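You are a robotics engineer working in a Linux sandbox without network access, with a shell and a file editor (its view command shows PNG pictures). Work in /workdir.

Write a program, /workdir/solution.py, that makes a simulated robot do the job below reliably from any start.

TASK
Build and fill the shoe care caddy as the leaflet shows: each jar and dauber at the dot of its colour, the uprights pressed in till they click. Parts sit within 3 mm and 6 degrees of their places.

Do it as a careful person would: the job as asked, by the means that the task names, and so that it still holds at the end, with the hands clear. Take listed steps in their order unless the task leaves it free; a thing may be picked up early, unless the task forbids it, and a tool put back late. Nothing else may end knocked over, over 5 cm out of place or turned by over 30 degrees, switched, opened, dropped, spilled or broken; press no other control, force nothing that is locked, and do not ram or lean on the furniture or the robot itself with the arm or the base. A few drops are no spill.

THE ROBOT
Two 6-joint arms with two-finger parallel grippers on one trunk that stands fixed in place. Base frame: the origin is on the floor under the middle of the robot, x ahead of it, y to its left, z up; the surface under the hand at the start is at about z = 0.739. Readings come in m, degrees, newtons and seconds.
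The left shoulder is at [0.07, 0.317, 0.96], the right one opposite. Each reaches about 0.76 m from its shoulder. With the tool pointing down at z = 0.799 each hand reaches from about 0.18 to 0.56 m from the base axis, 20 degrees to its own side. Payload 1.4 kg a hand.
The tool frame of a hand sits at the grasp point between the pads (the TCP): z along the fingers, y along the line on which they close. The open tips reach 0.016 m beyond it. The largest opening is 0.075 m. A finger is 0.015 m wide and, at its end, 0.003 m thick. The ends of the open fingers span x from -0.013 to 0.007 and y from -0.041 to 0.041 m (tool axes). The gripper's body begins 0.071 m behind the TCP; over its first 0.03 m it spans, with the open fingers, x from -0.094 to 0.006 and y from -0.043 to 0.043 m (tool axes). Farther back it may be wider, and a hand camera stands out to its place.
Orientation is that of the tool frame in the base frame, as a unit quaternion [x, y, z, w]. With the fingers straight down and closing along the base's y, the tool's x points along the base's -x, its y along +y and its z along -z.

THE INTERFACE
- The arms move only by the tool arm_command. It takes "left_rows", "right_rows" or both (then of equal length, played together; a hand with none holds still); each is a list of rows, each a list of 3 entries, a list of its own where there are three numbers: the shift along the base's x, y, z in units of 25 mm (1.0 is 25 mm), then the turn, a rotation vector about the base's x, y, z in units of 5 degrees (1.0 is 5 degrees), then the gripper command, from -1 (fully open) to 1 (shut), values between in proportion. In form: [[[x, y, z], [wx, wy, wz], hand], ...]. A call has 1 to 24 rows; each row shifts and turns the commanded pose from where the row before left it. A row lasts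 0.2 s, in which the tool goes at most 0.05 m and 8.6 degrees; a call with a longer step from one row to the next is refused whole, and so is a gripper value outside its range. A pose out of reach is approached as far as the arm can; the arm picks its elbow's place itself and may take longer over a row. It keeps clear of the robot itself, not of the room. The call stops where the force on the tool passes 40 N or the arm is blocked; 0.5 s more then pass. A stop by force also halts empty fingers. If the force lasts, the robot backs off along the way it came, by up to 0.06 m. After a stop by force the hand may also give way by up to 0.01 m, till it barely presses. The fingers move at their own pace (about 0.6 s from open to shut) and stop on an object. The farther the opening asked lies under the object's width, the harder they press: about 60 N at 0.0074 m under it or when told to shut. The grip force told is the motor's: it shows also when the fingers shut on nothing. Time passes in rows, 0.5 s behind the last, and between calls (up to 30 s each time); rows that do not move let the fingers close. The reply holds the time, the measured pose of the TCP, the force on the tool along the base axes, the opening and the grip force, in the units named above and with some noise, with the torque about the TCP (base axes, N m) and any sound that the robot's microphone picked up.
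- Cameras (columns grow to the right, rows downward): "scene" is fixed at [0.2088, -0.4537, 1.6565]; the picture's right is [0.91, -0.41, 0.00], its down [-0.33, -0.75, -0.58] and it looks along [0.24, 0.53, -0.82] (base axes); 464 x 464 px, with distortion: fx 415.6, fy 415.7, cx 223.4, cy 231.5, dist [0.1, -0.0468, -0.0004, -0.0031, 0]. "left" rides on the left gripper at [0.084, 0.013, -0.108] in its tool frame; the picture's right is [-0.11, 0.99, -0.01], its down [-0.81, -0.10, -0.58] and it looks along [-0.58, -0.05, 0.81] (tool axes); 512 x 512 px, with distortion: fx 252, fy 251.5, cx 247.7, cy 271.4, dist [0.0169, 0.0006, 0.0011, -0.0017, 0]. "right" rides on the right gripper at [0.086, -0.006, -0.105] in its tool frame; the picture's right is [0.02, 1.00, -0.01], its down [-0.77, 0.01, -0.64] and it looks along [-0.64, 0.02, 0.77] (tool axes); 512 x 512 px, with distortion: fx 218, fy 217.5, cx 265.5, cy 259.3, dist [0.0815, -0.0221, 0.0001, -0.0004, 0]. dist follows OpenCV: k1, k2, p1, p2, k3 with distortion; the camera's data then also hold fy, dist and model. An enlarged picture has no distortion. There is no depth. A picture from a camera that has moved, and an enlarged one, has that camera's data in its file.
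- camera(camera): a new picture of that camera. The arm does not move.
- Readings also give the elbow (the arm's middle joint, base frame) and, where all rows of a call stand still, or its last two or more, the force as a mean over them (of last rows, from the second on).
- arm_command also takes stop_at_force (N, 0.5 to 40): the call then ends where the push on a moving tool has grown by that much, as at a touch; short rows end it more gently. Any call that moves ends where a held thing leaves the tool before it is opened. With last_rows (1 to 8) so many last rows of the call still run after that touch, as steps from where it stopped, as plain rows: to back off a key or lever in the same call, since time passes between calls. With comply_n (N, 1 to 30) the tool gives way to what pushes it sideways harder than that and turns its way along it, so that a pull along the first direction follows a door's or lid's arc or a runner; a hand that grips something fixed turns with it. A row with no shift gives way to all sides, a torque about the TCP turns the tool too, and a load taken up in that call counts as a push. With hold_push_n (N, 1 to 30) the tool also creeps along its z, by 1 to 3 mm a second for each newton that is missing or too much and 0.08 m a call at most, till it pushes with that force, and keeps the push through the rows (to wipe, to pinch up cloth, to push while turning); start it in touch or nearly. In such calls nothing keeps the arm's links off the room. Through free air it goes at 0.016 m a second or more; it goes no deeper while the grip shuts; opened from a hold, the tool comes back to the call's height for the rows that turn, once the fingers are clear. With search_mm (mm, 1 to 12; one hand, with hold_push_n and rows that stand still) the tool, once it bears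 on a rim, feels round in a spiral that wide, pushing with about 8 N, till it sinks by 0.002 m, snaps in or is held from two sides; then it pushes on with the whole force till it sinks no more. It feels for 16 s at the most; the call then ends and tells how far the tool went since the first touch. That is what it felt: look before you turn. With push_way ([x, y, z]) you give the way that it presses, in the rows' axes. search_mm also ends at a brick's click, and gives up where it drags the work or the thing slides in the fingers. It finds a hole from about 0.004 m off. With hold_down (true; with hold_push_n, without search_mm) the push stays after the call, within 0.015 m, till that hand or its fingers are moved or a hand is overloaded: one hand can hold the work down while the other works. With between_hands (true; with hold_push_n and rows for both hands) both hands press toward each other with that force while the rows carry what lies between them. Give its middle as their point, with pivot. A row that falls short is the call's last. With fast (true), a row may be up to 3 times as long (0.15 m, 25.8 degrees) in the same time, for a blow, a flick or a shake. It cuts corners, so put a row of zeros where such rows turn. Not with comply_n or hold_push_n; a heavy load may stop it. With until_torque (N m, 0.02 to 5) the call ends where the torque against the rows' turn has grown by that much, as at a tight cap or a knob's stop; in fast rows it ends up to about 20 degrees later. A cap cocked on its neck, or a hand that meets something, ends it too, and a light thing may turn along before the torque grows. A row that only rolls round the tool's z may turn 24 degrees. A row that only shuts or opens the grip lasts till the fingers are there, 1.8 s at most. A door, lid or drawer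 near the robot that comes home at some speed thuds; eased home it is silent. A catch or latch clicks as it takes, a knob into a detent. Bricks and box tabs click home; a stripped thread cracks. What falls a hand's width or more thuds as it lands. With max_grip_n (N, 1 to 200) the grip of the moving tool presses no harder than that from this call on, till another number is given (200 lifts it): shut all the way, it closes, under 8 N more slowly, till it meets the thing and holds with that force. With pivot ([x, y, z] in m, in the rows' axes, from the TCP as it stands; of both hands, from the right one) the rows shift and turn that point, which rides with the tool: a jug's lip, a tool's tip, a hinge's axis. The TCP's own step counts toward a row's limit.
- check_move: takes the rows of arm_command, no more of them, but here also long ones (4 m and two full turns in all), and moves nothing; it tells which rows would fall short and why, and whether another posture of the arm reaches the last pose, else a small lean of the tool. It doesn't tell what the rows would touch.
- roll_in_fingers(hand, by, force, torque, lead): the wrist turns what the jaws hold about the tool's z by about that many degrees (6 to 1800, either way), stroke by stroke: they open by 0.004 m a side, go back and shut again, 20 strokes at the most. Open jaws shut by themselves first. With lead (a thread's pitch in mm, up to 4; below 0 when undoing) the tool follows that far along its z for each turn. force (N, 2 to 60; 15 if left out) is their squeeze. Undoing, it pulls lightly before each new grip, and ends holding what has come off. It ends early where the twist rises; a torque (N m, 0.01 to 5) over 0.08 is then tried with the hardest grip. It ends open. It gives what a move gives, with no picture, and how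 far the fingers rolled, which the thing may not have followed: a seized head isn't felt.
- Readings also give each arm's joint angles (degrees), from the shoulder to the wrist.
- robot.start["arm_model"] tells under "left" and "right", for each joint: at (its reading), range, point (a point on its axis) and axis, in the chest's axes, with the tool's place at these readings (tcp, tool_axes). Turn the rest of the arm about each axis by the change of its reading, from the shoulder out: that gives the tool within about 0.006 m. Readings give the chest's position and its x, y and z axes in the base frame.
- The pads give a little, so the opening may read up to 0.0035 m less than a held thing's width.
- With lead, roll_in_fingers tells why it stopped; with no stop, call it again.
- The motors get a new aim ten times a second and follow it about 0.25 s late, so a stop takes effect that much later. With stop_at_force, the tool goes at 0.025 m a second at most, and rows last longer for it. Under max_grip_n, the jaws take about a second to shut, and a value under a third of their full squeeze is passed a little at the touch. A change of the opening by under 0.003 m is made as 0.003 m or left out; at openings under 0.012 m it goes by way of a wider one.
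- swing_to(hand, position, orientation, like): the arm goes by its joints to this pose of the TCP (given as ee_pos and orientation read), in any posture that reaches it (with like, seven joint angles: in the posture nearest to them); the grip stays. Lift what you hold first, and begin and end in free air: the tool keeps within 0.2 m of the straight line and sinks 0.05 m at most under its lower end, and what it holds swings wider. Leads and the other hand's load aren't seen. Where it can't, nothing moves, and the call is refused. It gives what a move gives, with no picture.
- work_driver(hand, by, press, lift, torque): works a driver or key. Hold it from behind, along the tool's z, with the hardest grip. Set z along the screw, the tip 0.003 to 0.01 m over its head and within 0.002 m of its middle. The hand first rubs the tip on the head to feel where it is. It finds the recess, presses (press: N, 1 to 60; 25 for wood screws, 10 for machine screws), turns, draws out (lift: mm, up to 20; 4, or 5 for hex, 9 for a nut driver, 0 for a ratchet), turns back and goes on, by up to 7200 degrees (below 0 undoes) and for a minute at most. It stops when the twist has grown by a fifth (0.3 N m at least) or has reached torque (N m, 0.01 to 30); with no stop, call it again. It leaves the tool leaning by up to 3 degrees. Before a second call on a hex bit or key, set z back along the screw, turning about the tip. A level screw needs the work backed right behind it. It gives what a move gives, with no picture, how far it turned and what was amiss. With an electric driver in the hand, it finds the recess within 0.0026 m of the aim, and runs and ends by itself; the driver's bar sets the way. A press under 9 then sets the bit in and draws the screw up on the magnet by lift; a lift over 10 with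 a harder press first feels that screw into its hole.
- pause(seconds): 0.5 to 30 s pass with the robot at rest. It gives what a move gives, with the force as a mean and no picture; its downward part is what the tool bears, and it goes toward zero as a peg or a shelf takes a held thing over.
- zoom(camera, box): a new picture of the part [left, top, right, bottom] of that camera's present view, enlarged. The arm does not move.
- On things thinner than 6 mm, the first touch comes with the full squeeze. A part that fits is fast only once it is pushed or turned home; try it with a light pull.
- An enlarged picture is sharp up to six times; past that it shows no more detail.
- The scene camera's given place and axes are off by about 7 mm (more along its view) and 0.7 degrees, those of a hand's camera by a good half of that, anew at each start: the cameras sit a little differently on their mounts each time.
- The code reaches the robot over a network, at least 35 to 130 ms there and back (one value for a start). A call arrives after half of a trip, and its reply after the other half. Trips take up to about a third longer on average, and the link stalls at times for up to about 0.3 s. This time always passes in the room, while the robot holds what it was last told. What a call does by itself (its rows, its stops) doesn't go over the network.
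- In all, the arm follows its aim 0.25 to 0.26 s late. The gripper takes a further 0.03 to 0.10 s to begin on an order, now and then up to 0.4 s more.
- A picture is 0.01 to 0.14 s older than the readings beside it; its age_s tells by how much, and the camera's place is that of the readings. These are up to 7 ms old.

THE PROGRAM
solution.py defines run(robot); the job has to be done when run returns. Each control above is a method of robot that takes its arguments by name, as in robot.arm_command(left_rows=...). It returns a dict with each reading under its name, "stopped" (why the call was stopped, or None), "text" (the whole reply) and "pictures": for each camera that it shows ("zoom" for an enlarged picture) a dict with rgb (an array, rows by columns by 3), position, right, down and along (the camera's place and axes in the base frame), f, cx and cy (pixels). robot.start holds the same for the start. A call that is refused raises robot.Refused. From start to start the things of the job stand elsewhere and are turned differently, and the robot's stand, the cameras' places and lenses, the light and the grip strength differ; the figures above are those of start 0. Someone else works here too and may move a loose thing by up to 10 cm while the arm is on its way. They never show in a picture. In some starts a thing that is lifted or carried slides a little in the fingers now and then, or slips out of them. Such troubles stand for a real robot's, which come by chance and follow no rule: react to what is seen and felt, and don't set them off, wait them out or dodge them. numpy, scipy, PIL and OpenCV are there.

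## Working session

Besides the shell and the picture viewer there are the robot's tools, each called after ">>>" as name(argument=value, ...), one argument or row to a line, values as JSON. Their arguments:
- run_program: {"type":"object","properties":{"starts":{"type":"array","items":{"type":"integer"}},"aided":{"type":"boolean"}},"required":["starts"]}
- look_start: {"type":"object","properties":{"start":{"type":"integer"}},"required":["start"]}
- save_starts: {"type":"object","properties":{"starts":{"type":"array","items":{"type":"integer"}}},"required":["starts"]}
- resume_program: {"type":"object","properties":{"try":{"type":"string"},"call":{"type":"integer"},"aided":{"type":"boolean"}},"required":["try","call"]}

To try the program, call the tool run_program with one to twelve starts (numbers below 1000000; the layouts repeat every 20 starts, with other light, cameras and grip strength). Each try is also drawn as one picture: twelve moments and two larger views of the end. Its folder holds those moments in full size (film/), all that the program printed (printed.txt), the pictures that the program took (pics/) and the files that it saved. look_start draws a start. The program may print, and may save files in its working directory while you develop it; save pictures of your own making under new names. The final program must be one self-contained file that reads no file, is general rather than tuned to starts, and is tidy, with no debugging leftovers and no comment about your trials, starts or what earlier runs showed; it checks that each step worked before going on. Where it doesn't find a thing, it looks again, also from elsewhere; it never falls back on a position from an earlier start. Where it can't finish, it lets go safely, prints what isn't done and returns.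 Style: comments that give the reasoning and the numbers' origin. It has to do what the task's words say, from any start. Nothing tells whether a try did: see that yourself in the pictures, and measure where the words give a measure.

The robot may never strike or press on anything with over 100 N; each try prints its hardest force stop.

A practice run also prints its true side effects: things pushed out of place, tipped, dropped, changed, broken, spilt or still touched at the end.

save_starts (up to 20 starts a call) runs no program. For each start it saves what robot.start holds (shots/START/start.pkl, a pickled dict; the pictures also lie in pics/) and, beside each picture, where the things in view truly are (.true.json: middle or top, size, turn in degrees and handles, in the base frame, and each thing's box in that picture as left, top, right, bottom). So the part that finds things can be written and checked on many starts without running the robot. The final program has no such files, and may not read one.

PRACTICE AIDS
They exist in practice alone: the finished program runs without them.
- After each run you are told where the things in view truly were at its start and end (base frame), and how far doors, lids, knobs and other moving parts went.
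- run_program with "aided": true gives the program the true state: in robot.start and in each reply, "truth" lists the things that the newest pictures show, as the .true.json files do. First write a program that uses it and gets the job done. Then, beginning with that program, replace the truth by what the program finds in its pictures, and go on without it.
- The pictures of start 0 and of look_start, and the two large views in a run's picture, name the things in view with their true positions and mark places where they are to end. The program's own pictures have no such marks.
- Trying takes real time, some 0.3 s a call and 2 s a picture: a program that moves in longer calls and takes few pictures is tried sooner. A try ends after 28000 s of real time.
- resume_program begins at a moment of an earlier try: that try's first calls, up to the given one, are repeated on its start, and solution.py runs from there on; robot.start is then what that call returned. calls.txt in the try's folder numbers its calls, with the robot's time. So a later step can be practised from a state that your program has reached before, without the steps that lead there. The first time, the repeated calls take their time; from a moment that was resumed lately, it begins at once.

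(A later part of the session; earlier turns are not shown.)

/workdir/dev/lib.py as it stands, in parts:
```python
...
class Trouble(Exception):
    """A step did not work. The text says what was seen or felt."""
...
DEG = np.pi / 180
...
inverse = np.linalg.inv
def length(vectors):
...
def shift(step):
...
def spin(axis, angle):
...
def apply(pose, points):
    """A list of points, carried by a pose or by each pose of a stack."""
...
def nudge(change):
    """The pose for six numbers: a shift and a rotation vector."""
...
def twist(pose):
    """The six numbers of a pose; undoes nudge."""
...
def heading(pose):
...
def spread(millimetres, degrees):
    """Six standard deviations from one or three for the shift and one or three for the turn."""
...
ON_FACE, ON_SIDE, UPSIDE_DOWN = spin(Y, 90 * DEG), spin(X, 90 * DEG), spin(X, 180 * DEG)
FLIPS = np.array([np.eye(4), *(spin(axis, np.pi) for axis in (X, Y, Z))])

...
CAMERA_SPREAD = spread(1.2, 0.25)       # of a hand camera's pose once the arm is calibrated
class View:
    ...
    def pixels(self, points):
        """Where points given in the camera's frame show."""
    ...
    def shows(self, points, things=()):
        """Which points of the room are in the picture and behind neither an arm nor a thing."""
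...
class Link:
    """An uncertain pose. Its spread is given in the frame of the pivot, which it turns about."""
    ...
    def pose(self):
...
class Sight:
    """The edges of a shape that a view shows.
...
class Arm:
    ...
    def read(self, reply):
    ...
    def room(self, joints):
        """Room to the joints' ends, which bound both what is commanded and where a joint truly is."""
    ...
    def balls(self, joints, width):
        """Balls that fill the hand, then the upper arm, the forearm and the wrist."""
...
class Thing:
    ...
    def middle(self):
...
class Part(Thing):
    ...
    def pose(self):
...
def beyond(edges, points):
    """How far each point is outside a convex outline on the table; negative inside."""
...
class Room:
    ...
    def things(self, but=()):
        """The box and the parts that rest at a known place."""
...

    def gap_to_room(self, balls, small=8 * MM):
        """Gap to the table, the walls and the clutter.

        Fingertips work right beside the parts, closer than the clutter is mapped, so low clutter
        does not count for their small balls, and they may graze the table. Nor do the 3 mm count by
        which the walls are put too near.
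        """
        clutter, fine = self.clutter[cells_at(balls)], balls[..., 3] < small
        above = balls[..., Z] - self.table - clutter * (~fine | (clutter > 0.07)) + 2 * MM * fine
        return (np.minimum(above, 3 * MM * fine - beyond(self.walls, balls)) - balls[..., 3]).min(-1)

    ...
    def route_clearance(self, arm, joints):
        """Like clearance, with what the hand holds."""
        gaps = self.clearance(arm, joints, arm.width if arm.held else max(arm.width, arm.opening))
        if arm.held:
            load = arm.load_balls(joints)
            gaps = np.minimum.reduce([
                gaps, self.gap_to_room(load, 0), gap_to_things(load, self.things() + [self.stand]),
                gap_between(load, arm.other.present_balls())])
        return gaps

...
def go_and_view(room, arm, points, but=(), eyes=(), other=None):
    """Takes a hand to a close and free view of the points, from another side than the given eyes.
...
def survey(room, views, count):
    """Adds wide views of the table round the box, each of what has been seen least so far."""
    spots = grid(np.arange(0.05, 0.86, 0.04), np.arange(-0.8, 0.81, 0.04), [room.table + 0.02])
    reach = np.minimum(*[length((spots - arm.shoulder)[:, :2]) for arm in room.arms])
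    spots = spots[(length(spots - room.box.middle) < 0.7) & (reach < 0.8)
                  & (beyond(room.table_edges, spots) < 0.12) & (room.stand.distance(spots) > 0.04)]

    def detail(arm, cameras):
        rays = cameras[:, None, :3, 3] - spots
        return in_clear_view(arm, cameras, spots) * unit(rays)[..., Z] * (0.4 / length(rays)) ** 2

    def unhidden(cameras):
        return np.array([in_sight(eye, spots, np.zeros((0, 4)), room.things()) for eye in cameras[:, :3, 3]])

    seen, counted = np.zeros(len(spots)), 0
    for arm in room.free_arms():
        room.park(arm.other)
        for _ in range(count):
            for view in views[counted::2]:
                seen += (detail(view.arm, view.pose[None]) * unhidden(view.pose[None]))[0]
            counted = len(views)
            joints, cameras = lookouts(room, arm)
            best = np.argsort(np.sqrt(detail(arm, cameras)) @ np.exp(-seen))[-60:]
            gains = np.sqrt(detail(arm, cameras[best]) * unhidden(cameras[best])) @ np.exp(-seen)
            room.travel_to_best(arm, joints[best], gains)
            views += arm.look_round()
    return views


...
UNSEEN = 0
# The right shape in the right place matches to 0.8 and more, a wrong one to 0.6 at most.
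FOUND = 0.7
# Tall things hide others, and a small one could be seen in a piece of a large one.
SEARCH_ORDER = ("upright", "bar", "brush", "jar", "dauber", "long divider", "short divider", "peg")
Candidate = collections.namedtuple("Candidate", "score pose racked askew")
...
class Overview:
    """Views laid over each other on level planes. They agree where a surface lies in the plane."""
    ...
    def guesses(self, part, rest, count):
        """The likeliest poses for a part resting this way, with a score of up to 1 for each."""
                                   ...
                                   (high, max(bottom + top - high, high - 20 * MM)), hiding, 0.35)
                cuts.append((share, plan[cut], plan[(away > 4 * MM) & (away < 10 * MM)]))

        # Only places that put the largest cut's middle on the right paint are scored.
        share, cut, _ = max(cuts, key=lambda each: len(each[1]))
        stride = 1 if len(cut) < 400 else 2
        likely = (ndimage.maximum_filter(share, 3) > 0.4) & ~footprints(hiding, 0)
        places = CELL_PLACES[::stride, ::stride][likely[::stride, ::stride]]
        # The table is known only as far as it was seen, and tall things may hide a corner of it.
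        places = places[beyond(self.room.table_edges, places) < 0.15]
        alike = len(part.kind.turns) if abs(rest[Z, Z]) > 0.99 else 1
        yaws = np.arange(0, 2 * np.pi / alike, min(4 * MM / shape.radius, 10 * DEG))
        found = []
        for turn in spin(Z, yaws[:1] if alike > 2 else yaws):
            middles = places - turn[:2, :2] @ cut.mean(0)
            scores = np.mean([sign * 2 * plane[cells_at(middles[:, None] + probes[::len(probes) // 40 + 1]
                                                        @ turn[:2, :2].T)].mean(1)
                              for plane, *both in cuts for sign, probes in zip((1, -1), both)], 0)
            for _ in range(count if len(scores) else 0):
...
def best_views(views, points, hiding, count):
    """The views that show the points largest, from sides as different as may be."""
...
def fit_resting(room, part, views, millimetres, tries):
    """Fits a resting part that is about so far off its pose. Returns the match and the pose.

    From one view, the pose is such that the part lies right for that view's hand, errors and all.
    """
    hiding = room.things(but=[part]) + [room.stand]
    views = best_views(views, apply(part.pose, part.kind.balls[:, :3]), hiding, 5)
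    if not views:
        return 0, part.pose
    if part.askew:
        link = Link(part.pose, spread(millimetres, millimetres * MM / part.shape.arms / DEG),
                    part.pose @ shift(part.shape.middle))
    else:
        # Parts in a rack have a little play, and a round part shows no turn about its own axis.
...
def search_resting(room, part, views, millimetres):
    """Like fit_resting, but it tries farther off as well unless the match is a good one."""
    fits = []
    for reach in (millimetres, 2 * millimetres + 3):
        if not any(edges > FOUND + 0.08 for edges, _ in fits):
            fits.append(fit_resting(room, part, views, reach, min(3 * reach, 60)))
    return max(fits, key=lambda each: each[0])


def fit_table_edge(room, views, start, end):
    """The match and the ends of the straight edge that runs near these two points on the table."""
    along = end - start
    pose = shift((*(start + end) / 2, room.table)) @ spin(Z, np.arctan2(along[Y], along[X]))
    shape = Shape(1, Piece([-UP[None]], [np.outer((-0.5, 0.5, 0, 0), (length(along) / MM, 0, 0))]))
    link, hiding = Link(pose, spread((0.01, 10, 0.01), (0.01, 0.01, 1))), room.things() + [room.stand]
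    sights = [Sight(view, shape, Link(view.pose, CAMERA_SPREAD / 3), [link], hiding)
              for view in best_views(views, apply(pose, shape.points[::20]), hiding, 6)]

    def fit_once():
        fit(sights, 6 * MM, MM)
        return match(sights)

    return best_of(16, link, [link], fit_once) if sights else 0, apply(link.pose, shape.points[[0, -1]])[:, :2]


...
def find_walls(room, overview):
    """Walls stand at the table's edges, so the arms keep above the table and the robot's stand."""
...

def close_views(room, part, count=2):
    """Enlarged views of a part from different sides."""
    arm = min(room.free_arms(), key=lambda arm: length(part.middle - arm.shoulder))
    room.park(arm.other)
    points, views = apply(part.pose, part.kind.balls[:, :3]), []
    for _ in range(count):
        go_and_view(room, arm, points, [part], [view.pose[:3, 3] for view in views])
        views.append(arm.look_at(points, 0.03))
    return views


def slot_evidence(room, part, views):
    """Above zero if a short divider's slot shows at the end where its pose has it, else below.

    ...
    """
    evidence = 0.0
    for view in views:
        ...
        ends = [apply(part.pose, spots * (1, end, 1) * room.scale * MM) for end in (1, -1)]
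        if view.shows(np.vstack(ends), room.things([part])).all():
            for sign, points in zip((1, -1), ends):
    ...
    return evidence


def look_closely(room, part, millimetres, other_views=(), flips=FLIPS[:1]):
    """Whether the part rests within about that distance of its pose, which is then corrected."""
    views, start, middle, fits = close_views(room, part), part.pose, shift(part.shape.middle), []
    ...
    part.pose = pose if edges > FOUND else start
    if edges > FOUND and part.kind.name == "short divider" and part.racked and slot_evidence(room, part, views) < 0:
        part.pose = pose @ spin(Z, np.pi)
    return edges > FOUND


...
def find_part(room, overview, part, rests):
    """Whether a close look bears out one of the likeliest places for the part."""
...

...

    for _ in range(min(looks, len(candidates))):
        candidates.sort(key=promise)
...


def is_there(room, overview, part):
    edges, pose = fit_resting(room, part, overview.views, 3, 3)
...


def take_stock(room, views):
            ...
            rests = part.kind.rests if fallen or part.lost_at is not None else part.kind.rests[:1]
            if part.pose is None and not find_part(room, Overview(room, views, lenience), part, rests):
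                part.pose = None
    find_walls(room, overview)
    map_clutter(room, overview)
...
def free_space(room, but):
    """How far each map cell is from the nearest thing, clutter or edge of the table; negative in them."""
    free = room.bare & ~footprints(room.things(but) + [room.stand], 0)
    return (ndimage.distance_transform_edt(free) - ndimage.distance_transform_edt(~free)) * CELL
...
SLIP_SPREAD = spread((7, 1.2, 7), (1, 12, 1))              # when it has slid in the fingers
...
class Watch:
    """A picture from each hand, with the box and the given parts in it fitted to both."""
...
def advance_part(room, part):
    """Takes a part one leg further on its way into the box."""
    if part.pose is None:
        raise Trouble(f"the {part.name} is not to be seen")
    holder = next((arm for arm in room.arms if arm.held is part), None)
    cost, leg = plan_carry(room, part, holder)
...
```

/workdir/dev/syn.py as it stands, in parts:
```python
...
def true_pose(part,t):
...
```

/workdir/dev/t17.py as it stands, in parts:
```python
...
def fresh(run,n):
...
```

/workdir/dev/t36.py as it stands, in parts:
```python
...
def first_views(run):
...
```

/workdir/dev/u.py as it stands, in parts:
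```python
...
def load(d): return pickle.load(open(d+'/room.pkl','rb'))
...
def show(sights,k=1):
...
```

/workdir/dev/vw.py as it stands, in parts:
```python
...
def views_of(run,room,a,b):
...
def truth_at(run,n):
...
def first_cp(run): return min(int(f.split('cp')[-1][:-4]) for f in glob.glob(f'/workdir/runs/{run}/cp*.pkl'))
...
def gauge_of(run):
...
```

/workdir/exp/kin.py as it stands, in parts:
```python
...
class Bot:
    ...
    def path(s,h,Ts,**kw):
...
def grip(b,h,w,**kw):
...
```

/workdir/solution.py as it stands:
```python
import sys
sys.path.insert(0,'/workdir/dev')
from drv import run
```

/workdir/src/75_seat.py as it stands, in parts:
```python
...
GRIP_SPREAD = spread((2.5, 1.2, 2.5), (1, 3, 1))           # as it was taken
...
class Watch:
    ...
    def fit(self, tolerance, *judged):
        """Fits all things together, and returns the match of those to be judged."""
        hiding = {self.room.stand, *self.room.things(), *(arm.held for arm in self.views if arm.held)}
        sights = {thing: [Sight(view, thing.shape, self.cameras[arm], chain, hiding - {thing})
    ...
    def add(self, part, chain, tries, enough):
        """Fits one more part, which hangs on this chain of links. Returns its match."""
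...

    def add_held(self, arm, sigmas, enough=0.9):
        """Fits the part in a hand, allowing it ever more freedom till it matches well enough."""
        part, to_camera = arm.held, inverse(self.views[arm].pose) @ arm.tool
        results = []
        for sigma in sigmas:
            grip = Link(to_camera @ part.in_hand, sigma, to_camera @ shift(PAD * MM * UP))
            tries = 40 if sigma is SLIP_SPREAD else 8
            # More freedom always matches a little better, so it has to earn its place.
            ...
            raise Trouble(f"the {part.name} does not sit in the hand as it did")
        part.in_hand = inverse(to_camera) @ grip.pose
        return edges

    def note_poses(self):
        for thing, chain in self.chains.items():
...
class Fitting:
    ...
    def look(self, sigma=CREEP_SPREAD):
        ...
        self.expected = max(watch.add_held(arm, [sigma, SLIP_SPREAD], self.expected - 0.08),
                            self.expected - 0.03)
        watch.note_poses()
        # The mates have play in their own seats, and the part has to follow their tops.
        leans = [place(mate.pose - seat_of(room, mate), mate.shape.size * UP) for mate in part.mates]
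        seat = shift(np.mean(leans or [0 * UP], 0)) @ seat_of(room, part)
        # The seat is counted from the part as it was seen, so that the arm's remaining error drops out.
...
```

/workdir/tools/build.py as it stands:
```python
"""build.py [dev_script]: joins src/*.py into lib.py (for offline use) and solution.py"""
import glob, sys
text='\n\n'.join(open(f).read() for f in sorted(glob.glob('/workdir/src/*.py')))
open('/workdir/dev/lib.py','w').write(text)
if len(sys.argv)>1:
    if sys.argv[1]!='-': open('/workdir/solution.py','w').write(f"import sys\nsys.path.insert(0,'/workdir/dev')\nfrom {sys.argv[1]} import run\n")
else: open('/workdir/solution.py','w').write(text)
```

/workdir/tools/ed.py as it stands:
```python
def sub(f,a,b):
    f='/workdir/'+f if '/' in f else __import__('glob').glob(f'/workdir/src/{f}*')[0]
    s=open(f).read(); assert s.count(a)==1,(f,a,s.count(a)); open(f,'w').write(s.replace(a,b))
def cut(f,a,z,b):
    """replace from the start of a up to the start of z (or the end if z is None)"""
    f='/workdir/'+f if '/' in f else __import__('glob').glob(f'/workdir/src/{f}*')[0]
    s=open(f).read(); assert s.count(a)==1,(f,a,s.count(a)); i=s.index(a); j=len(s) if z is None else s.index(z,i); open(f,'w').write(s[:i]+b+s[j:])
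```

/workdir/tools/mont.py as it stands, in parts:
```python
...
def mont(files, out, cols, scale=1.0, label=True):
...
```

View /workdir/tmp/a.png

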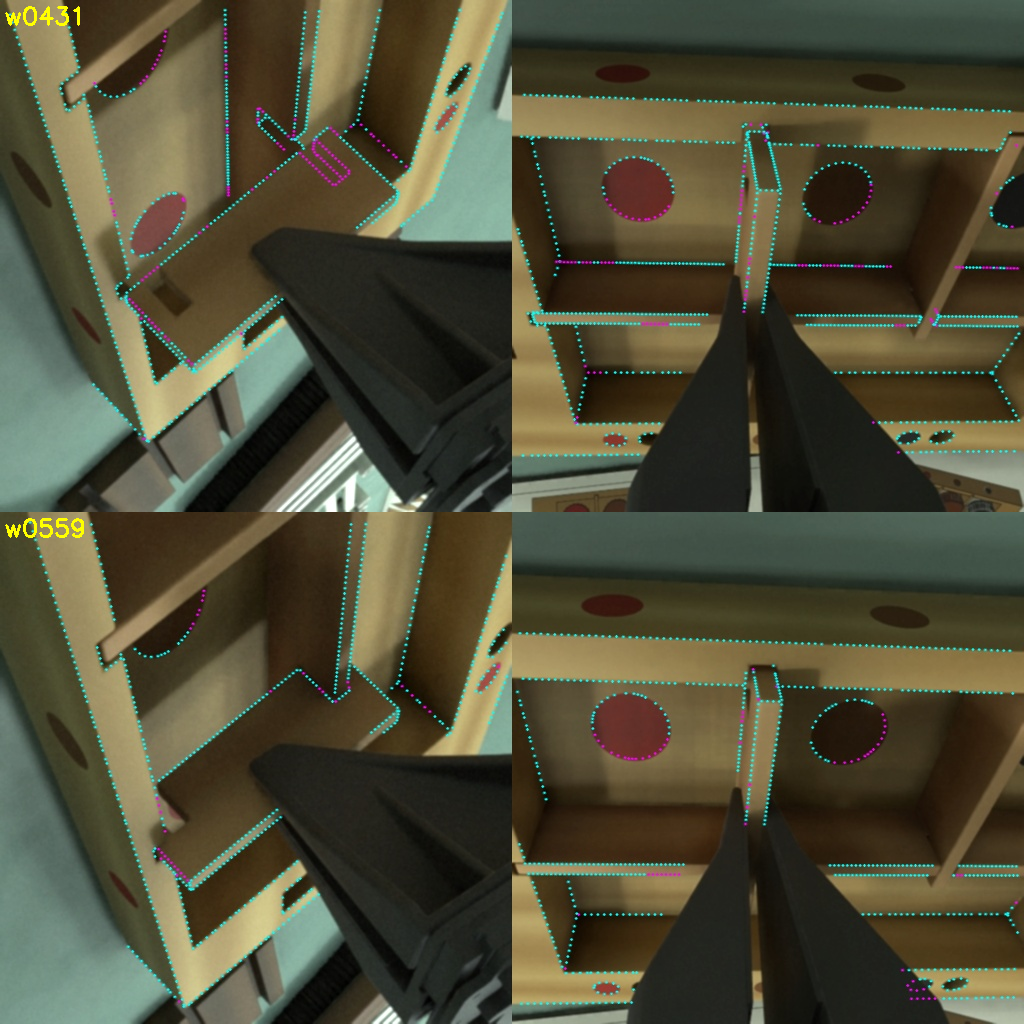

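```bash
cd /workdir/dev; cat > t64.py <<'E'
from t36 import *
from u import show
from mont import mont
run='041_start72'; room=fresh(run,first_cp(run))
L,a,b=room.parts[:3]
for p in (a,b): print(twist(inverse(L.pose)@p.pose)/spread(1,1),p.racked,p.askew)
ims=[]
W=[v for v in views_of(run,room,0,first_cp(run)) if not v.wide and v.call>100]
for p in (a,b):
    for v in W:
        if length(v.pixels(apply(inverse(v.pose),p.middle[None]))[0]-256)<40:
            print(v.call,round(slot_evidence(room,p,[v]),3)); ims.append(v.rgb[...,::-1].copy())
mont(ims,'/workdir/tmp/a.png',3,.7)
for n in (367,393):
    r=fresh(run,n); print(n,r.parts[2].pose[:3,3],heading(r.parts[2].pose)/DEG,[(t['centre'],t['yaw']) for t in truth_at(run,n) if t['name']=='short divider'])
E
python t64.py
```

```text
[-7.66 42.47  0.29  0.18 -0.63 90.4 ] True False
[ -8.99  85.71  -0.06   0.19  -0.25 -89.4 ] True False
188 0.071
191 0.876
194 0.008
197 0.065
367 [ 0.18 -0.4   0.74] -36.88784638218385 [([0.186, -0.4, 0.756], 143.0), ([0.22, -0.426, 0.756], 143.0), ([0.184, -0.398, 0.756], 142.0), ([0.217, -0.424, 0.762], 142.0), ([0.218, -0.424, 0.769], 142.0), ([0.218, -0.424, 0.781], 142.0), ([0.22, -0.424, 0.801], 142.0), ([0.448, -0.22, 0.841], -136.0), ([0.449, -0.218, 0.812], -135.0), ([0.454, -0.22, 0.791], -134.0), ([0.456, -0.22, 0.789], -134.0), ([0.454, -0.22, 0.795], -134.0), ([0.455, -0.219, 0.795], -134.0), ([0.454, -0.219, 0.776], -134.0), ([0.454, -0.219, 0.766], -134.0), ([0.454, -0.22, 0.76], -134.0)]
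393 [ 0.31 -0.21  0.73] -37.594721640481225 [([0.186, -0.4, 0.756], 143.0), ([0.22, -0.426, 0.756], 143.0), ([0.183, -0.397, 0.762], 142.0), ([0.217, -0.424, 0.762], 142.0), ([0.218, -0.424, 0.769], 142.0), ([0.218, -0.424, 0.781], 142.0), ([0.22, -0.424, 0.801], 142.0), ([0.448, -0.22, 0.841], -136.0), ([0.449, -0.218, 0.812], -135.0), ([0.454, -0.22, 0.791], -134.0), ([0.456, -0.22, 0.789], -134.0), ([0.454, -0.22, 0.795], -134.0), ([0.455, -0.219, 0.795], -134.0), ([0.454, -0.219, 0.776], -134.0), ([0.454, -0.219, 0.766], -134.0), ([0.454, -0.22, 0.76], -134.0), ([0.182, -0.397, 0.771], 142.0), ([0.184, -0.397, 0.781], 142.0), ([0.189, -0.394, 0.793], 141.0), ([0.318, -0.209, 0.791], 143.0), ([0.318, -0.207, 0.756], 143.0), ([0.316, -0.209, 0.751], 143.0)]
```

View /workdir/tmp/a.png

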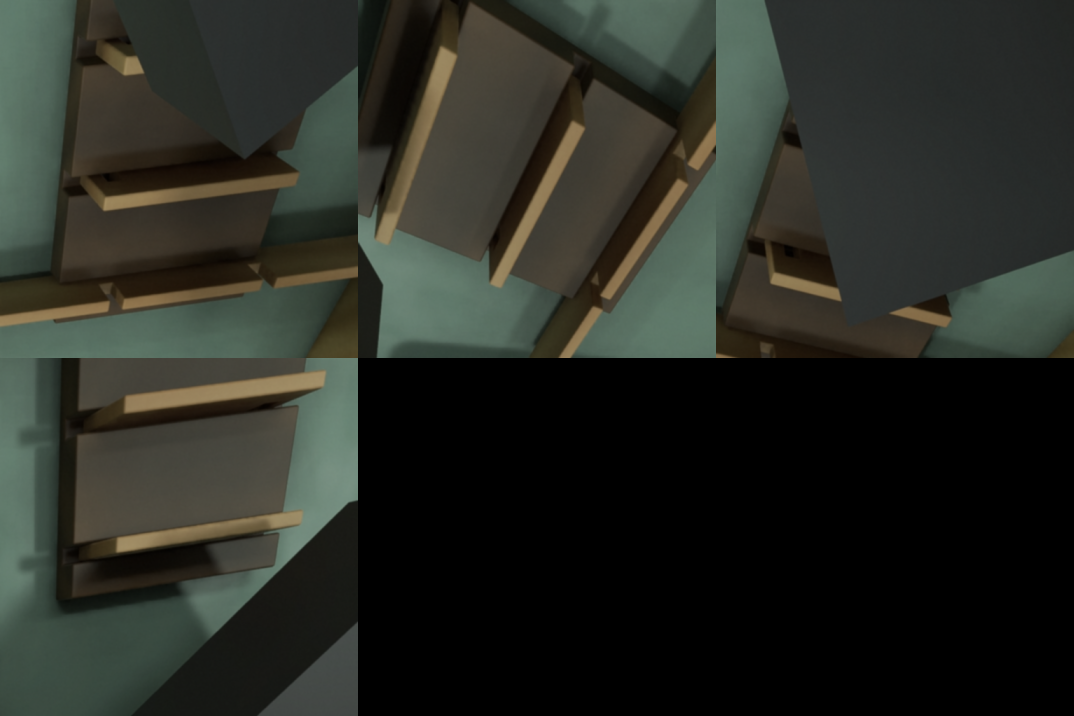

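```bash
cd /workdir; grep -n "def go_and_view" -A42 src/55_calibrate.py; grep -n "def true_pose" -A12 dev/syn.py; cd dev; cat > t65.py <<'E'
from t36 import *
from u import show
from mont import mont
run='041_start72'; room=fresh(run,first_cp(run)); p=room.parts[2]
W=[v for v in views_of(run,room,188,197)]
print([(v.pose[:3,3].round(3),v.shows(apply(p.pose,p.kind.balls[:,:3]),[room.stand]).mean()) for v in W])
S=[Sight(v,room.stand.shape,Link(v.pose,CAMERA_SPREAD),[Link(np.eye(4),spread(1,1))]) for v in W]
mont(show(S),'/workdir/tmp/a.png',4,.5)
E
python t65.py
```

```text
29:def go_and_view(room, arm, points, but=(), eyes=(), other=None):
30-    """Takes a hand to a close and free view of the points, from another side than the given eyes.
31-
32-    other is a stack of the other arm's balls in the postures that it is about to take; the first
33-    one is to be seen past.
34-    """
35-    target = points.mean(0)
36-    nearest = 0.19 + length(points - target).max() / 2
37-    bearing, zenith, roll, up, aside = RANDOM.uniform(
38-        (0, 20, 0, 15, -25), (360, 65, 360, 38, 25), (30000, 5)).T * DEG
39-    distance = RANDOM.uniform(nearest, 0.55, len(bearing))
40-    cameras = (shift(target) @ spin(Z, bearing) @ spin(Y, np.pi - zenith) @ shift(-distance[:, None] * UP)
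41-               @ spin(Z, roll) @ spin(Y, aside) @ spin(X, -up))
42-    joints = arm.joints_for(cameras @ inverse(arm.mount))
43-    rays = unit(cameras[:, :3, 3] - target)
44-    # Near, slanting, at an angle to the other eyes, and with the wrist not far from straight.
45-    worth = np.sin(zenith) ** 0.5 / distance / (1 + length(joints[:, 4:] * (0.6, 0.3)) ** 2)
46-    for eye in eyes:
47-        worth *= length(np.cross(rays, unit(eye - target)))
48-    if other is None:
49-        other = arm.other.present_balls()[None]
50-    index = np.flatnonzero(arm.room(joints) > 6 * DEG)
51-    index = index[room.gap_to_room(arm.balls(joints[index], arm.opening)) > 25 * MM][:600]
52-    index = index[room.clearance(arm, joints[index], arm.opening, np.vstack(other)) > 22 * MM]
53-    hiding = room.things(but)
54-    shown = [np.mean(in_clear_view(arm, camera, points) & in_sight(camera[:3, 3], points, other[0], hiding))
55-             for camera in cameras[index]]
56-    room.travel_to_best(arm, joints[index], worth[index] * np.square(shown))
57-
58-
59-def fit_box(room, view, pose, sigma, tolerance):
60-    """Fits the camera to the box. Returns the match, the camera in the box's frame, its spread."""
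61-    camera = view.pose
62-    for _ in range(2):
63-        link = Link(camera, sigma)
64-        sights = [Sight(view, room.box.shape, link, [Link(pose, spread(1e-3, 1e-3))])]
65-        information = fit(sights, tolerance)
66-        camera, tolerance = link.pose, 2 * MM
67-    # The outline of half a box is 400 pixels long at the least, which makes over 120 points.
68-    quality = match(sights) * (len(sights[0].points) > 120)
69-    return quality, inverse(pose) @ camera, np.linalg.inv(information)[:6, :6]
70-
71-
5:def true_pose(part,t):
6-    R=spin(Z,t['yaw']*DEG)@(ON_SIDE if part.kind.name=='peg' else np.eye(4))
7-    return shift(t['centre'])@R@shift(-part.shape.middle)
8-def assign(room,T,G=np.eye(4)):
9-    T=list(T)
10-    for p in room.parts:
11-        for t in T:
12-            if t['name'].endswith(p.kind.name) and (p.colour or '') in t['name']: p.pose=G@true_pose(p,t); T.remove(t); break
13-def synth(n):
14-    room=Room(Dummy(n)); T=truth(n); b=T[[t['name'] for t in T].index('caddy box')]
15-    room.scale=b['size'][0]/.2775; room.table=b['foot_top_z'][0]; room.box.pose=shift(b['centre'][:2]+[room.table])@spin(Z,b['yaw']*DEG)
16-    dc=lib.dot_colours; lib.dot_colours=lambda *a:CREAMS[::-1]; room.parts=list_parts(room,[]); lib.dot_colours=dc; assign(room,T)
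17-    room.walls=ConvexHull(grid((-1,1.2),(-1,1))).equations; room.clutter[:]=0
[(array([ 0.03, -0.48,  1.04]), np.float64(0.20833333333333334)), (array([ 0.26, -0.24,  1.02]), np.float64(0.9583333333333334)), (array([ 0.02, -0.43,  1.04]), np.float64(0.0)), (array([ 0.3 , -0.22,  1.07]), np.float64(1.0))]
```

View /workdir/tmp/a.png

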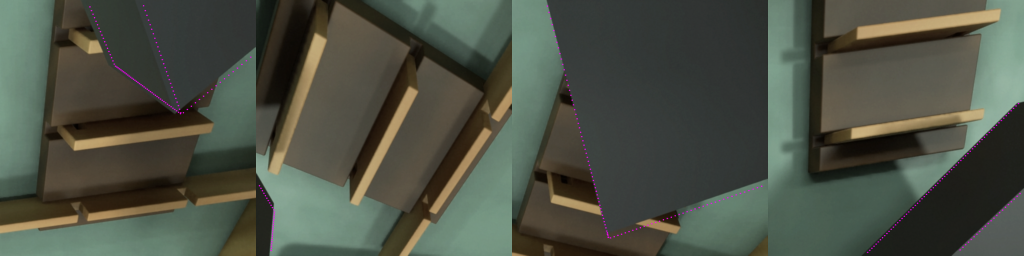

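```bash
cd /workdir; grep -n "\.stand\b" src/*.py | cut -c1-160; grep -n "close_views" src/*.py; cat > tmp/e.py <<'E'
import sys; sys.path.insert(0,'tools')
from ed import *
sub('50','''    def gap_to_room(self''','''    def obstacles(self, but=()):
        """All that stands in the way of a look or a load."""
        return [*self.things(but), self.stand]

    def gap_to_room(self''')
sub('50','self.things() + [self.stand]','self.obstacles()')
sub('55','hiding = room.things(but)','hiding = room.obstacles(but)')
sub('60','room.things(but=[part]) + [room.stand]','room.obstacles(but=[part])')
sub('60','room.things() + [room.stand]','room.obstacles()')
sub('65','room.things(but) + [room.stand]','room.obstacles(but)')
sub('75','{self.room.stand, *self.room.things(), ','{*self.room.obstacles(), ')
sub('60','''def close_views(room, part, count=2):
    """Enlarged views of a part from different sides."""''','''def close_views(room, part, eyes=()):
    """Two enlarged views of a part from different sides, and not from those of the given eyes."""''')
sub('60','''    for _ in range(count):
        go_and_view(room, arm, points, [part], [view.pose[:3, 3] for view in views])''','''    for _ in range(2):
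        go_and_view(room, arm, points, [part], [*eyes, *(view.pose[:3, 3] for view in views)])''')
sub('60','if view.shows(np.vstack(ends), room.things([part])).all():','if view.shows(np.vstack(ends), room.obstacles([part])).all():')
sub('60','''def look_closely(''','''def find_slot(room, part, views):
    """Turns a short divider's pose end for end if its slot shows at the other end."""
    evidence = slot_evidence(room, part, views)
    # A view of its face gives 0.5 and more; from above or along it the slot hardly shows.
    if abs(evidence) < 0.4:
        evidence += slot_evidence(room, part, close_views(room, part, part.middle + part.pose[:3, (Y, Z)].T))
    if evidence < 0:
        part.pose = part.pose @ END_FOR_END


def look_closely(''')
sub('60','''part.racked and slot_evidence(room, part, views) < 0:
        part.pose = pose @ spin(Z, np.pi)
''','''part.racked:
        find_slot(room, part, views)
''')
sub('25','''FLIPS = np.array([np.eye(4), *(spin(axis, np.pi) for axis in (X, Y, Z))])''','''END_FOR_END = spin(Z, 180 * DEG)
FLIPS = np.array([np.eye(4), UPSIDE_DOWN, END_FOR_END, UPSIDE_DOWN @ END_FOR_END])''')
sub('75','''    def note_poses(self):''','''    def check_slot(self, arm):
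        """Its rack hides most of a short divider's slot; in the hand it is plain to see."""
        part, in_hand, matches = arm.held, arm.held.in_hand, []
        for part.in_hand in (in_hand @ END_FOR_END, in_hand):
            matches.append(self.add(part, [self.cameras[arm], self.grip_link(arm, GRIP_SPREAD)], 12, 1))
        print("SLOT", np.round(matches, 2))
        if matches[0] > matches[1] + 0.03:
            part.in_hand = in_hand @ END_FOR_END
            raise Trouble(f"the {part.name} has its slot at the other end")

    def note_poses(self):''')
sub('75','''    def add_held(self, arm, sigmas, enough=0.9):''','''    def grip_link(self, arm, sigma):
        """The link from a hand's camera to the part that it holds."""
        to_camera = inverse(self.views[arm].pose) @ arm.tool
        return Link(to_camera @ arm.held.in_hand, sigma, to_camera @ shift(PAD * MM * UP))

    def add_held(self, arm, sigmas, enough=0.9):''')
sub('75','''        part, to_camera = arm.held, inverse(self.views[arm].pose) @ arm.tool
        results = []
''','''        part, results = arm.held, []
''')
sub('75','''grip = Link(to_camera @ part.in_hand, sigma, to_camera @ shift(PAD * MM * UP))
            tries''','''grip = self.grip_link(arm, sigma)
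            tries''')
sub('75','part.in_hand = inverse(to_camera) @ grip.pose','part.in_hand = inverse(arm.tool) @ self.views[arm].pose @ grip.pose')
sub('75','''                            self.expected - 0.03)
        watch.note_poses()
''','''                            self.expected - 0.03)
        watch.note_poses()
        if part.kind.name == "short divider" and sigma is GRIP_SPREAD:
            watch.check_slot(arm)
''')
E
python tmp/e.py; sed -i 's/XXXX/XXXX/' src/75_seat.py; grep -n "def add" -A7 src/75_seat.py | head -12
```

```text
src/50_room.py:120:        self.stand = Thing("stand", Shape(1, blocks([
src/50_room.py:153:                                    gap_to_things(believed, [self.stand], 0.09) - 16 * MM,
src/50_room.py:154:                                    gap_to_things(hand, [self.stand], 0.09) - 8 * MM,
src/50_room.py:155:                                    gap_to_things(balls[..., HAND_COUNT + 3:, :], [self.stand]) + 20 * MM])
src/50_room.py:165:                gaps, self.gap_to_room(load, 0), gap_to_things(load, self.things() + [self.stand]),
src/55_calibrate.py:200:                  & (beyond(room.table_edges, spots) < 0.12) & (room.stand.distance(spots) > 0.04)]
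src/60_find.py:56:                        view.balls, [room.stand])
src/60_find.py:201:    hiding = room.things(but=[part]) + [room.stand]
src/60_find.py:242:    link, hiding = Link(pose, spread((0.01, 10, 0.01), (0.01, 0.01, 1))), room.things() + [room.stand]
src/65_plan.py:91:    free = room.bare & ~footprints(room.things(but) + [room.stand], 0)
src/75_seat.py:38:        hiding = {self.room.stand, *self.room.things(), *(arm.held for arm in self.views if arm.held)}
src/60_find.py:325:def close_views(room, part, count=2):
src/60_find.py:355:    views, start, middle, fits = close_views(room, part), part.pose, shift(part.shape.middle), []
47:    def add(self, part, chain, tries, enough):
48-        """Fits one more part, which hangs on this chain of links. Returns its match."""
49-        self.chains[part] = chain
50-        best_of(tries, chain[-1], self.links(), lambda: self.fit(2 * MM, part), enough)
51-        part.pose = chain[0].pose @ chain[1].pose
52-        return self.fit(0.8 * MM, part)
53-
54-    def grip_link(self, arm, sigma):
--
59:    def add_held(self, arm, sigmas, enough=0.9):
60-        """Fits the part in a hand, allowing it ever more freedom till it matches well enough."""
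61-        part, results = arm.held, []
```

```bash
cd /workdir; cat > tmp/e.py <<'E'
import sys; sys.path.insert(0,'tools')
from ed import *
sub('75','''        watch.note_poses()
        if part.kind.name == "short divider" and sigma is GRIP_SPREAD:
            watch.check_slot(arm)
''','''        if part.kind.name == "short divider" and sigma is GRIP_SPREAD:
            watch.check_slot(arm)
        watch.note_poses()
''')
E
python tmp/e.py; python tools/build.py -; cd dev; cat > t66.py <<'E'
from t36 import *
import re
for d in sorted(x for a in sys.argv[1:] for x in glob.glob('/workdir/runs/'+a+'*')):
    run=d[14:]; log=open(d+'/log.txt').read(); print(run,end=' ')
    for m in list(re.finditer(r'CHECKPOINT (\d+) short divider.*\nPLAN \S+ (\w+) False\n.*\n.*\n +(\d+) off (\S+) (\S+) (\S+) rot (\S+) (\S+) (\S+)',log))[:2]:
        room=fresh(run,int(m[1])); n=int(m[3]); V={v.arm:v for v in views_of(run,room,n-1,n)}
        arm=room.arms[m[2]=='right']; part=next(p for p in room.parts if not p.done); arm.held=part; part.racked=False
        part.pose=room.box.pose@part.goal@nudge(np.array([float(x) for x in m.groups()[3:]])*spread(1,1)); part.in_hand=inverse(arm.tool)@part.pose
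        for a in room.arms: a.look_at=lambda *x,a=a: V[a]
        w=Watch(room,part.corners,part.mates); w.add_held(arm,[GRIP_SPREAD,SLIP_SPREAD])
        lib.print=lambda *a: print(a[1],end=' ')
        try: w.check_slot(arm)
        except Trouble: print('FLIP',end='')
    print()
E
time python t66.py 041 033
```

```text
033_start40 [0.74 0.87] [0.76 0.89] 
033_start41 [0.8  0.88] [0.78 0.86] 
033_start42 [0.82 0.92] [0.81 0.92] 
033_start43 [0.77 0.91] [0.76 0.89] 
033_start44 [0.81 0.88] [0.8  0.88] 
033_start45 [0.76 0.84] [0.72 0.81] 
033_start46 [0.77 0.85] [0.8  0.88] 
033_start47 [0.76 0.87] [0.76 0.84] 
033_start48 [0.8  0.91] [0.78 0.88] 
033_start49 [0.82 0.91] [0.81 0.85] 
041_start63 [0.77 0.89] [0.79 0.89] 
041_start64 [0.91 0.94] [0.78 0.87] 
041_start68 [0.81 0.91] [0.78 0.91] 
041_start70 [0.76 0.85] [0.76 0.84] 
041_start71 [0.78 0.86] [0.76 0.84] 
041_start72 [0.75 0.85] [0.85 0.77] FLIP
041_start73 [0.76 0.84] [0.83 0.91] 
041_start74 [0.77 0.86] [0.78 0.86] 
041_start75 [0.84 0.93] [0.8  0.88] 
041_start85 [0.83 0.91] [0.79 0.87] 
real	2m13.410s
user	2m13.180s
sys	0m0.140s
```

```bash
cd /workdir; sed -i 's/matches\[0\] > matches\[1\] + 0.03/matches[0] > matches[1] + 0.02/' src/75_seat.py; grep -n "long div" runs/041_start64/log.txt runs/041_start71/log.txt | cut -c10-100; cd dev; python t15.py 041_start64 041_start71; python t60.py 041_start71 'long divider' wood
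```

```text
start64/log.txt:11:CLOSE long divider 0.66 [-6. -8. -0.]
start64/log.txt:12:CLOSE long divider 0.6 [1. 3. 0.]
start64/log.txt:13:CLOSE long divider 0.59 [-3. -4. -0.]
start64/log.txt:18:CLOSE long divider 0.92 [-1. -0. -0.]
start64/log.txt:26:CHECKPOINT 255 long divider cpu 179
start71/log.txt:11:CLOSE long divider 0.65 [-3. 13.  0.]
start71/log.txt:12:CLOSE long divider 0.68 [-5. -2.  0.]
start71/log.txt:13:CLOSE long divider 0.61 [-6. -2.  0.]
start71/log.txt:20:CLOSE long divider 0.71 [-2.  5. -0.]
start71/log.txt:23:CHECKPOINT 225 long divider cpu 194
start71/log.txt:26:Trouble: there is no way to bring the long divider to its place.
start71/log.txt:27:CLOSE long divider 0.69 [ 3. -1.  1.]
start71/log.txt:28:CLOSE long divider 0.89 [-1.  1.  0.] 0.89 0.87 0.89 0.88
start71/log.txt:29:CHECKPOINT 263 long divider cpu 230
[0.01 0.01] [ 0.02 -0.  ] 041_start64 upup49+87/24+40 upup49+87/20+36 baba65+91/57+60 brbr49+84/41+48 blja86+84/26+37 brja79+85/26+37 reja81+85/29+54 blda53+88/23+28 brda57+82/27+37 reda67+83/0+0 loloX0+0/68+76 X X shsh84+86/72+81 shsh78+92/72+81 pepe72+93/33+43 pepe76+88/33+46 lolo67+80/68+77 53s
[-0.02  0.04] [-0.01  0.03] 041_start71 upup53+81/33+41 upup42+85/36+50 baba73+92/66+55 brbr87+92/75+60 blja85+78/35+35 brja85+82/41+36 reja88+80/27+43 blda56+85/24+21 brda34+85/27+43 reda64+87/0+0 loloX0+0/67+69 X X shshX0+0/73+71 X X shshX0+0/73+71 X X pepe71+84/48+43 pepe71+83/48+42 loloX0+0/58+70 X X shsh56+86/59+80 shsh53+90/59+80 loloX0+0/74+68 X X 92s
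```

View /workdir/tmp/a.png

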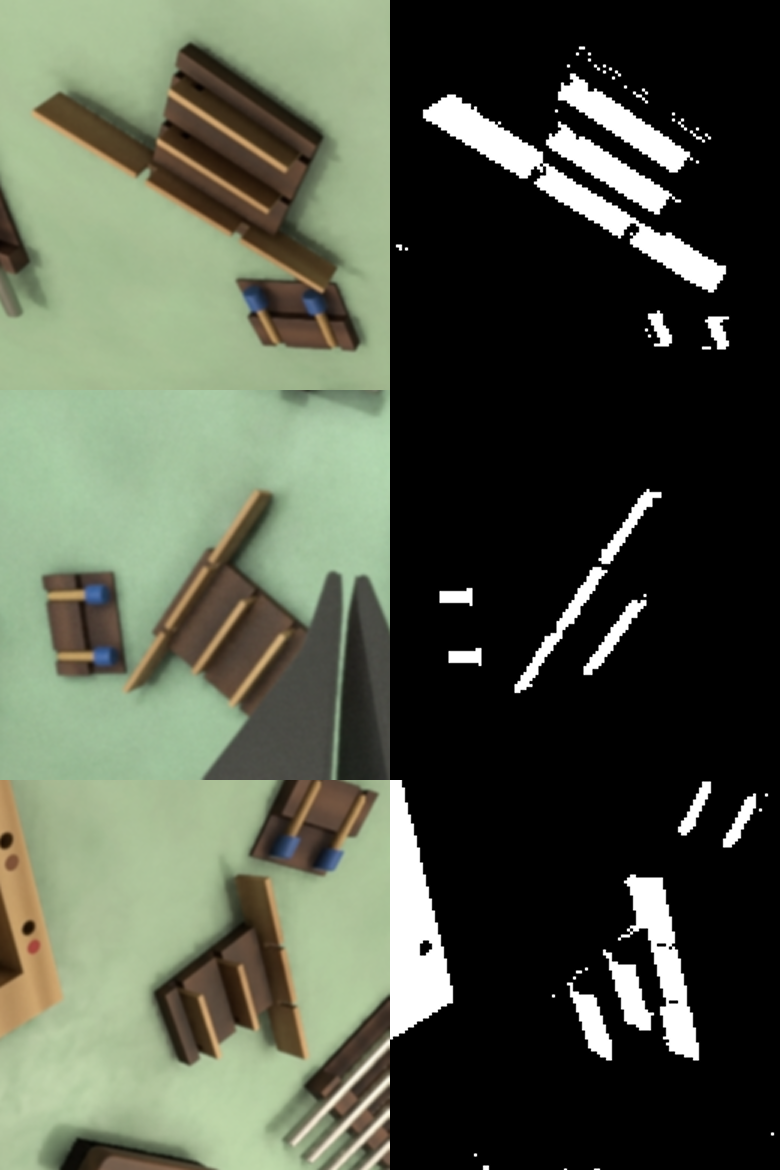

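```bash
cd /workdir/dev; cat > t62.py <<'E'
from t36 import *
from syn import true_pose
from u import show
from mont import mont
S=[]
for run in sys.argv[2:]:
    room,V=first_views(run); G=gauge_of(run); T=truth_at(run,V[-1].call)
    room.box.pose=G@true_pose(room.box,[t for t in T if t['name']=='caddy box'][0])
    part=[p for p in room.parts if p.name==sys.argv[1]][0]
    keep={p:p.pose for p in room.parts}
    for p in room.parts: p.pose=None
    room.bare[:]=False; room.sides=[]; part.racked=part.kind.rack>0
    ov=Overview(room,V); find_walls(room,ov)
    for p in room.parts:
        if p.name in('upright','bar','brush'): p.pose=keep[p]
    g=ov.guesses(part,part.kind.rests[0],12)
    print(*['%d:%d,%d(%d)'%(s*100,*p[:2,3]*100,100*beyond(room.table_edges,p[:2,3])) for s,p in g])
    part.pose=g[0][1]; e,pose=fit_resting(room,part,V,3,3)
    S+=[Sight(v,part.shape,Link(v.pose,CAMERA_SPREAD),[Link(pose,spread(1,1))]) for v in best_views(V,part.corners,[],1)]
mont(show(S),'/workdir/tmp/a.png',2)
E
python t62.py 'long divider' 041_start71 041_start64
```

```text
67:23,32(0) 64:23,34(0) 64:23,30(0) 63:23,27(0) 61:18,-28(0) 61:23,25(0) 58:18,-26(0) 57:18,-30(0) 57:22,23(0) 57:51,-35(-33) 57:24,36(0) 55:17,-32(0)
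69:14,-76(0) 68:14,-79(0) 68:14,-74(0) 65:14,-82(0) 62:14,-84(0) 62:15,-69(0) 62:15,-72(0) 62:47,-32(-27) 60:18,-31(0) 58:15,-67(0) 58:18,-29(0) 58:18,-34(0)
```

View /workdir/tmp/a.png

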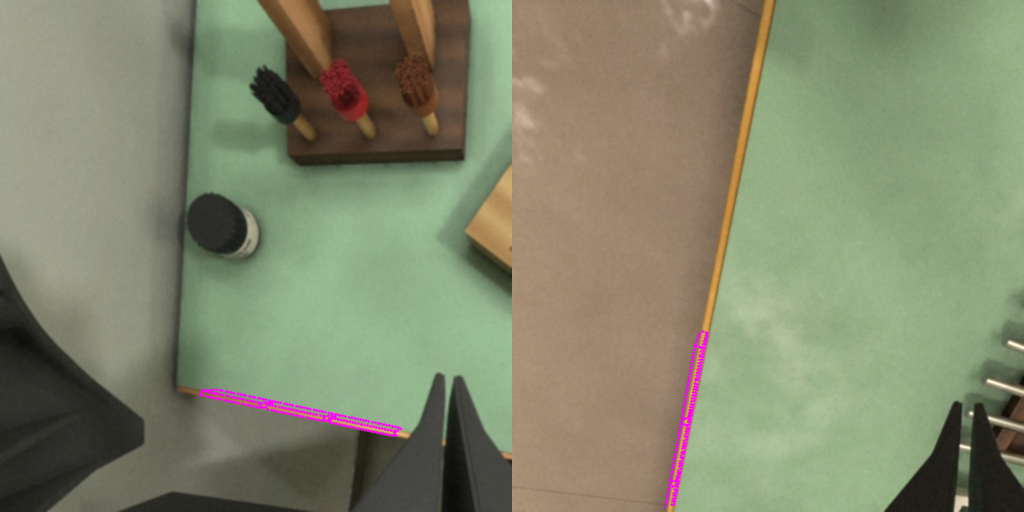

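```bash
cd /workdir; cat > tmp/e.py <<'E'
import sys; sys.path.insert(0,'tools')
from ed import *
sub('60','''        # The table is known only as far as it was seen, and tall things may hide a corner of it.
        places = places[beyond(self.room.table_edges, places) < 0.15]
''','''        # Tall things may hide a corner of the table, but its wooden rim looks just like a divider.
        places = places[beyond(self.room.table_edges, places) < (-0.015 if "divider" in part.name else 0.15)]
''')
sub('60','''# The right shape in the right place matches to 0.8 and more, a wrong one to 0.6 at most.
FOUND = 0.7
''','''# The right shape in the right place mostly matches to 0.8 and more, a wrong one seldom to 0.7.
FOUND, SURE = 0.7, 0.78
''')
sub('60','edges > FOUND + 0.08','edges > SURE')
sub('60','''    """Whether the part rests within about that distance of its pose, which is then corrected."""''','''    """The match if the part rests within about that distance of its pose, which is corrected; else 0."""''')
sub('60','''        find_slot(room, part, views)
    return edges > FOUND
''','''        find_slot(room, part, views)
    return edges if edges > FOUND else 0
''')
cut('60','    for _ in range(min(looks, len(candidates))):','def is_there','''    best = Candidate(0, None, False, False)
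    for _ in range(min(looks, len(candidates))):
        candidates.sort(key=promise)
        _, part.pose, part.racked, part.askew = candidates.pop()
        with contextlib.suppress(Trouble):
            if (edges := look_closely(room, part, 3, overview.views, flips)) > best.score:
                best = Candidate(edges, part.pose, part.racked, part.askew)
        if best.score > SURE:
            break
        part.refuted.append(part.middle)
    _, part.pose, part.racked, part.askew = best
    return part.pose is not None


''')
sub('60','''            if part.pose is None and not find_part(room, Overview(room, views, lenience), part, rests):
                part.pose = None
''','''            if part.pose is None:
                find_part(room, Overview(room, views, lenience), part, rests)
''')
E
python tmp/e.py; python tools/build.py -; (cd dev; python t15.py 041_start64 041_start71 | cut -c150-); tools/L 041_start64 1398 1560 | cut -c1-95 | awk 'NR<6 || NR%1==0' | head -70
```

```text
 blda53+88/23+28 brda57+82/27+37 reda67+83/0+0 lolo62+81/53+51 shsh84+86/66+58 shsh78+92/54+75 pepe72+93/33+43 pepe76+88/33+46 40s
43 blda56+85/24+22 brda34+86/27+35 reda64+87/0+0 lolo57+77/35+54 shsh69+86/53+58 shsh62+90/53+58 pepe72+84/39+30 pepe71+84/38+35 39s
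CHECKPOINT 1398 peg cpu 494
PLAN 2.9 right False
LAST LOOK 1.0 [ 0.3 -3.4 1.1 -0.1 -0.2 -0.8]
GRASP 15.6 17.1
 1425 off -1.5 -0.2 54.8 rot 0.4 0.5 -0.0 push 0 0 0 m 96 96 89 97 95 -
 1429 off 0.7 1.0 40.8 rot 0.0 -0.2 0.0 push -0 -1 -2 m 97 98 89 90 97 -
 1432 off 0.2 -1.0 36.1 rot -0.3 -0.1 -0.0 push -0 1 0 m 98 98 91 90 94 -
 1435 off -0.1 -1.0 31.8 rot -0.2 0.1 0.0 push -0 2 -1 m 98 99 90 90 97 -
 1438 off 0.4 0.6 27.5 rot 0.1 0.3 -0.0 push -1 2 -1 m 98 98 86 89 95 -
 1441 off -0.7 -0.2 23.0 rot 0.2 0.4 -0.0 push -1 2 -2 m 98 99 91 90 96 -
 1444 off -0.3 0.0 16.7 rot -0.3 -0.3 -0.0 push -0 2 -1 m 98 97 88 88 96 -
 1447 off -0.6 0.8 11.5 rot 0.1 -0.1 0.0 push 1 1 -0 m 98 98 91 91 96 -
 1450 off -0.5 0.8 6.2 rot 0.1 -0.1 0.0 push 1 0 -0 m 98 92 86 90 99 -
 1453 off 0.1 0.8 1.6 rot 0.2 0.1 -0.0 push 1 0 -0 m 99 90 88 89 98 -
 1456 off 0.1 0.4 1.1 rot -0.4 0.6 0.0 push 0 -1 -1 m 99 89 88 89 97 -
 1459 off 0.1 0.5 0.7 rot 0.0 0.3 -0.0 push 0 -1 -2 m 99 90 89 90 97 -
 1462 off 0.4 -0.3 -0.8 rot 0.0 -0.1 0.0 push -0 -1 -2 m 99 89 92 90 97 -
SEATED 0.96 [ 0.9 0.3 -2.1 -0.1 -2.3 -0. ]
CHECKPOINT 1467 peg cpu 498
PLAN 3.2 right False
LAST LOOK 1.0 [ 0.7 -2.1 1.9 -0.1 -0.8 -1.1]
GRASP 15.6 17.1
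 1496 off -3.2 4.6 57.9 rot -0.0 0.2 0.0 push 0 0 0 m 95 90 79 90 86 -
 1500 off 1.1 0.0 40.6 rot -0.0 -0.2 -0.0 push -3 2 -1 m 97 91 85 88 87 -
 1503 off -0.6 -0.2 35.0 rot 0.1 -0.3 0.0 push 0 0 1 m 98 88 84 89 86 -
 1506 off -0.7 -0.5 30.9 rot 0.0 -0.4 0.0 push 2 -0 -1 m 98 91 86 84 96 -
 1509 off -0.5 -0.5 30.0 rot -0.6 0.7 0.0 push 1 -0 -4 m 98 92 87 88 96 -
 1512 off -0.4 -0.4 25.7 rot -0.2 0.6 0.0 push 2 -0 -1 m 98 90 86 87 97 -
 1515 off 0.3 -0.1 22.7 rot -0.1 0.3 0.0 push 1 -0 -3 m 98 92 90 88 96 -
 1518 off -0.5 -0.1 16.8 rot 0.2 0.1 -0.0 push 1 0 -1 m 98 91 87 86 96 -
 1521 off -0.6 -0.4 11.0 rot 0.1 0.1 -0.0 push 1 0 -1 m 98 89 88 83 96 -
 1524 off -0.4 -0.4 7.8 rot -0.2 -0.0 -0.0 push 1 0 -3 m 97 88 89 81 96 98
 1527 off -0.1 0.4 0.5 rot -0.1 -0.5 -0.0 push 2 -1 -1 m 98 79 93 80 95 99
SEATED 0.83 [ 0.3 -0.9 -0.1 -2.8 -1.7 -0. ]
SEATED 0.89 [ 0.3 -0.6 0.2 -0.1 -0.2 -0. ]
SEATED 0.86 [ 0.1 0.9 0.4 -0.1 -0.1 -0. ]
SEATED 0.89 [ 0.7 0.5 0.5 -0.1 0.1 0. ]
SEATED 0.78 [0.7 1.2 0.8 0.5 0. 0.2]
The caddy is built and filled.
```

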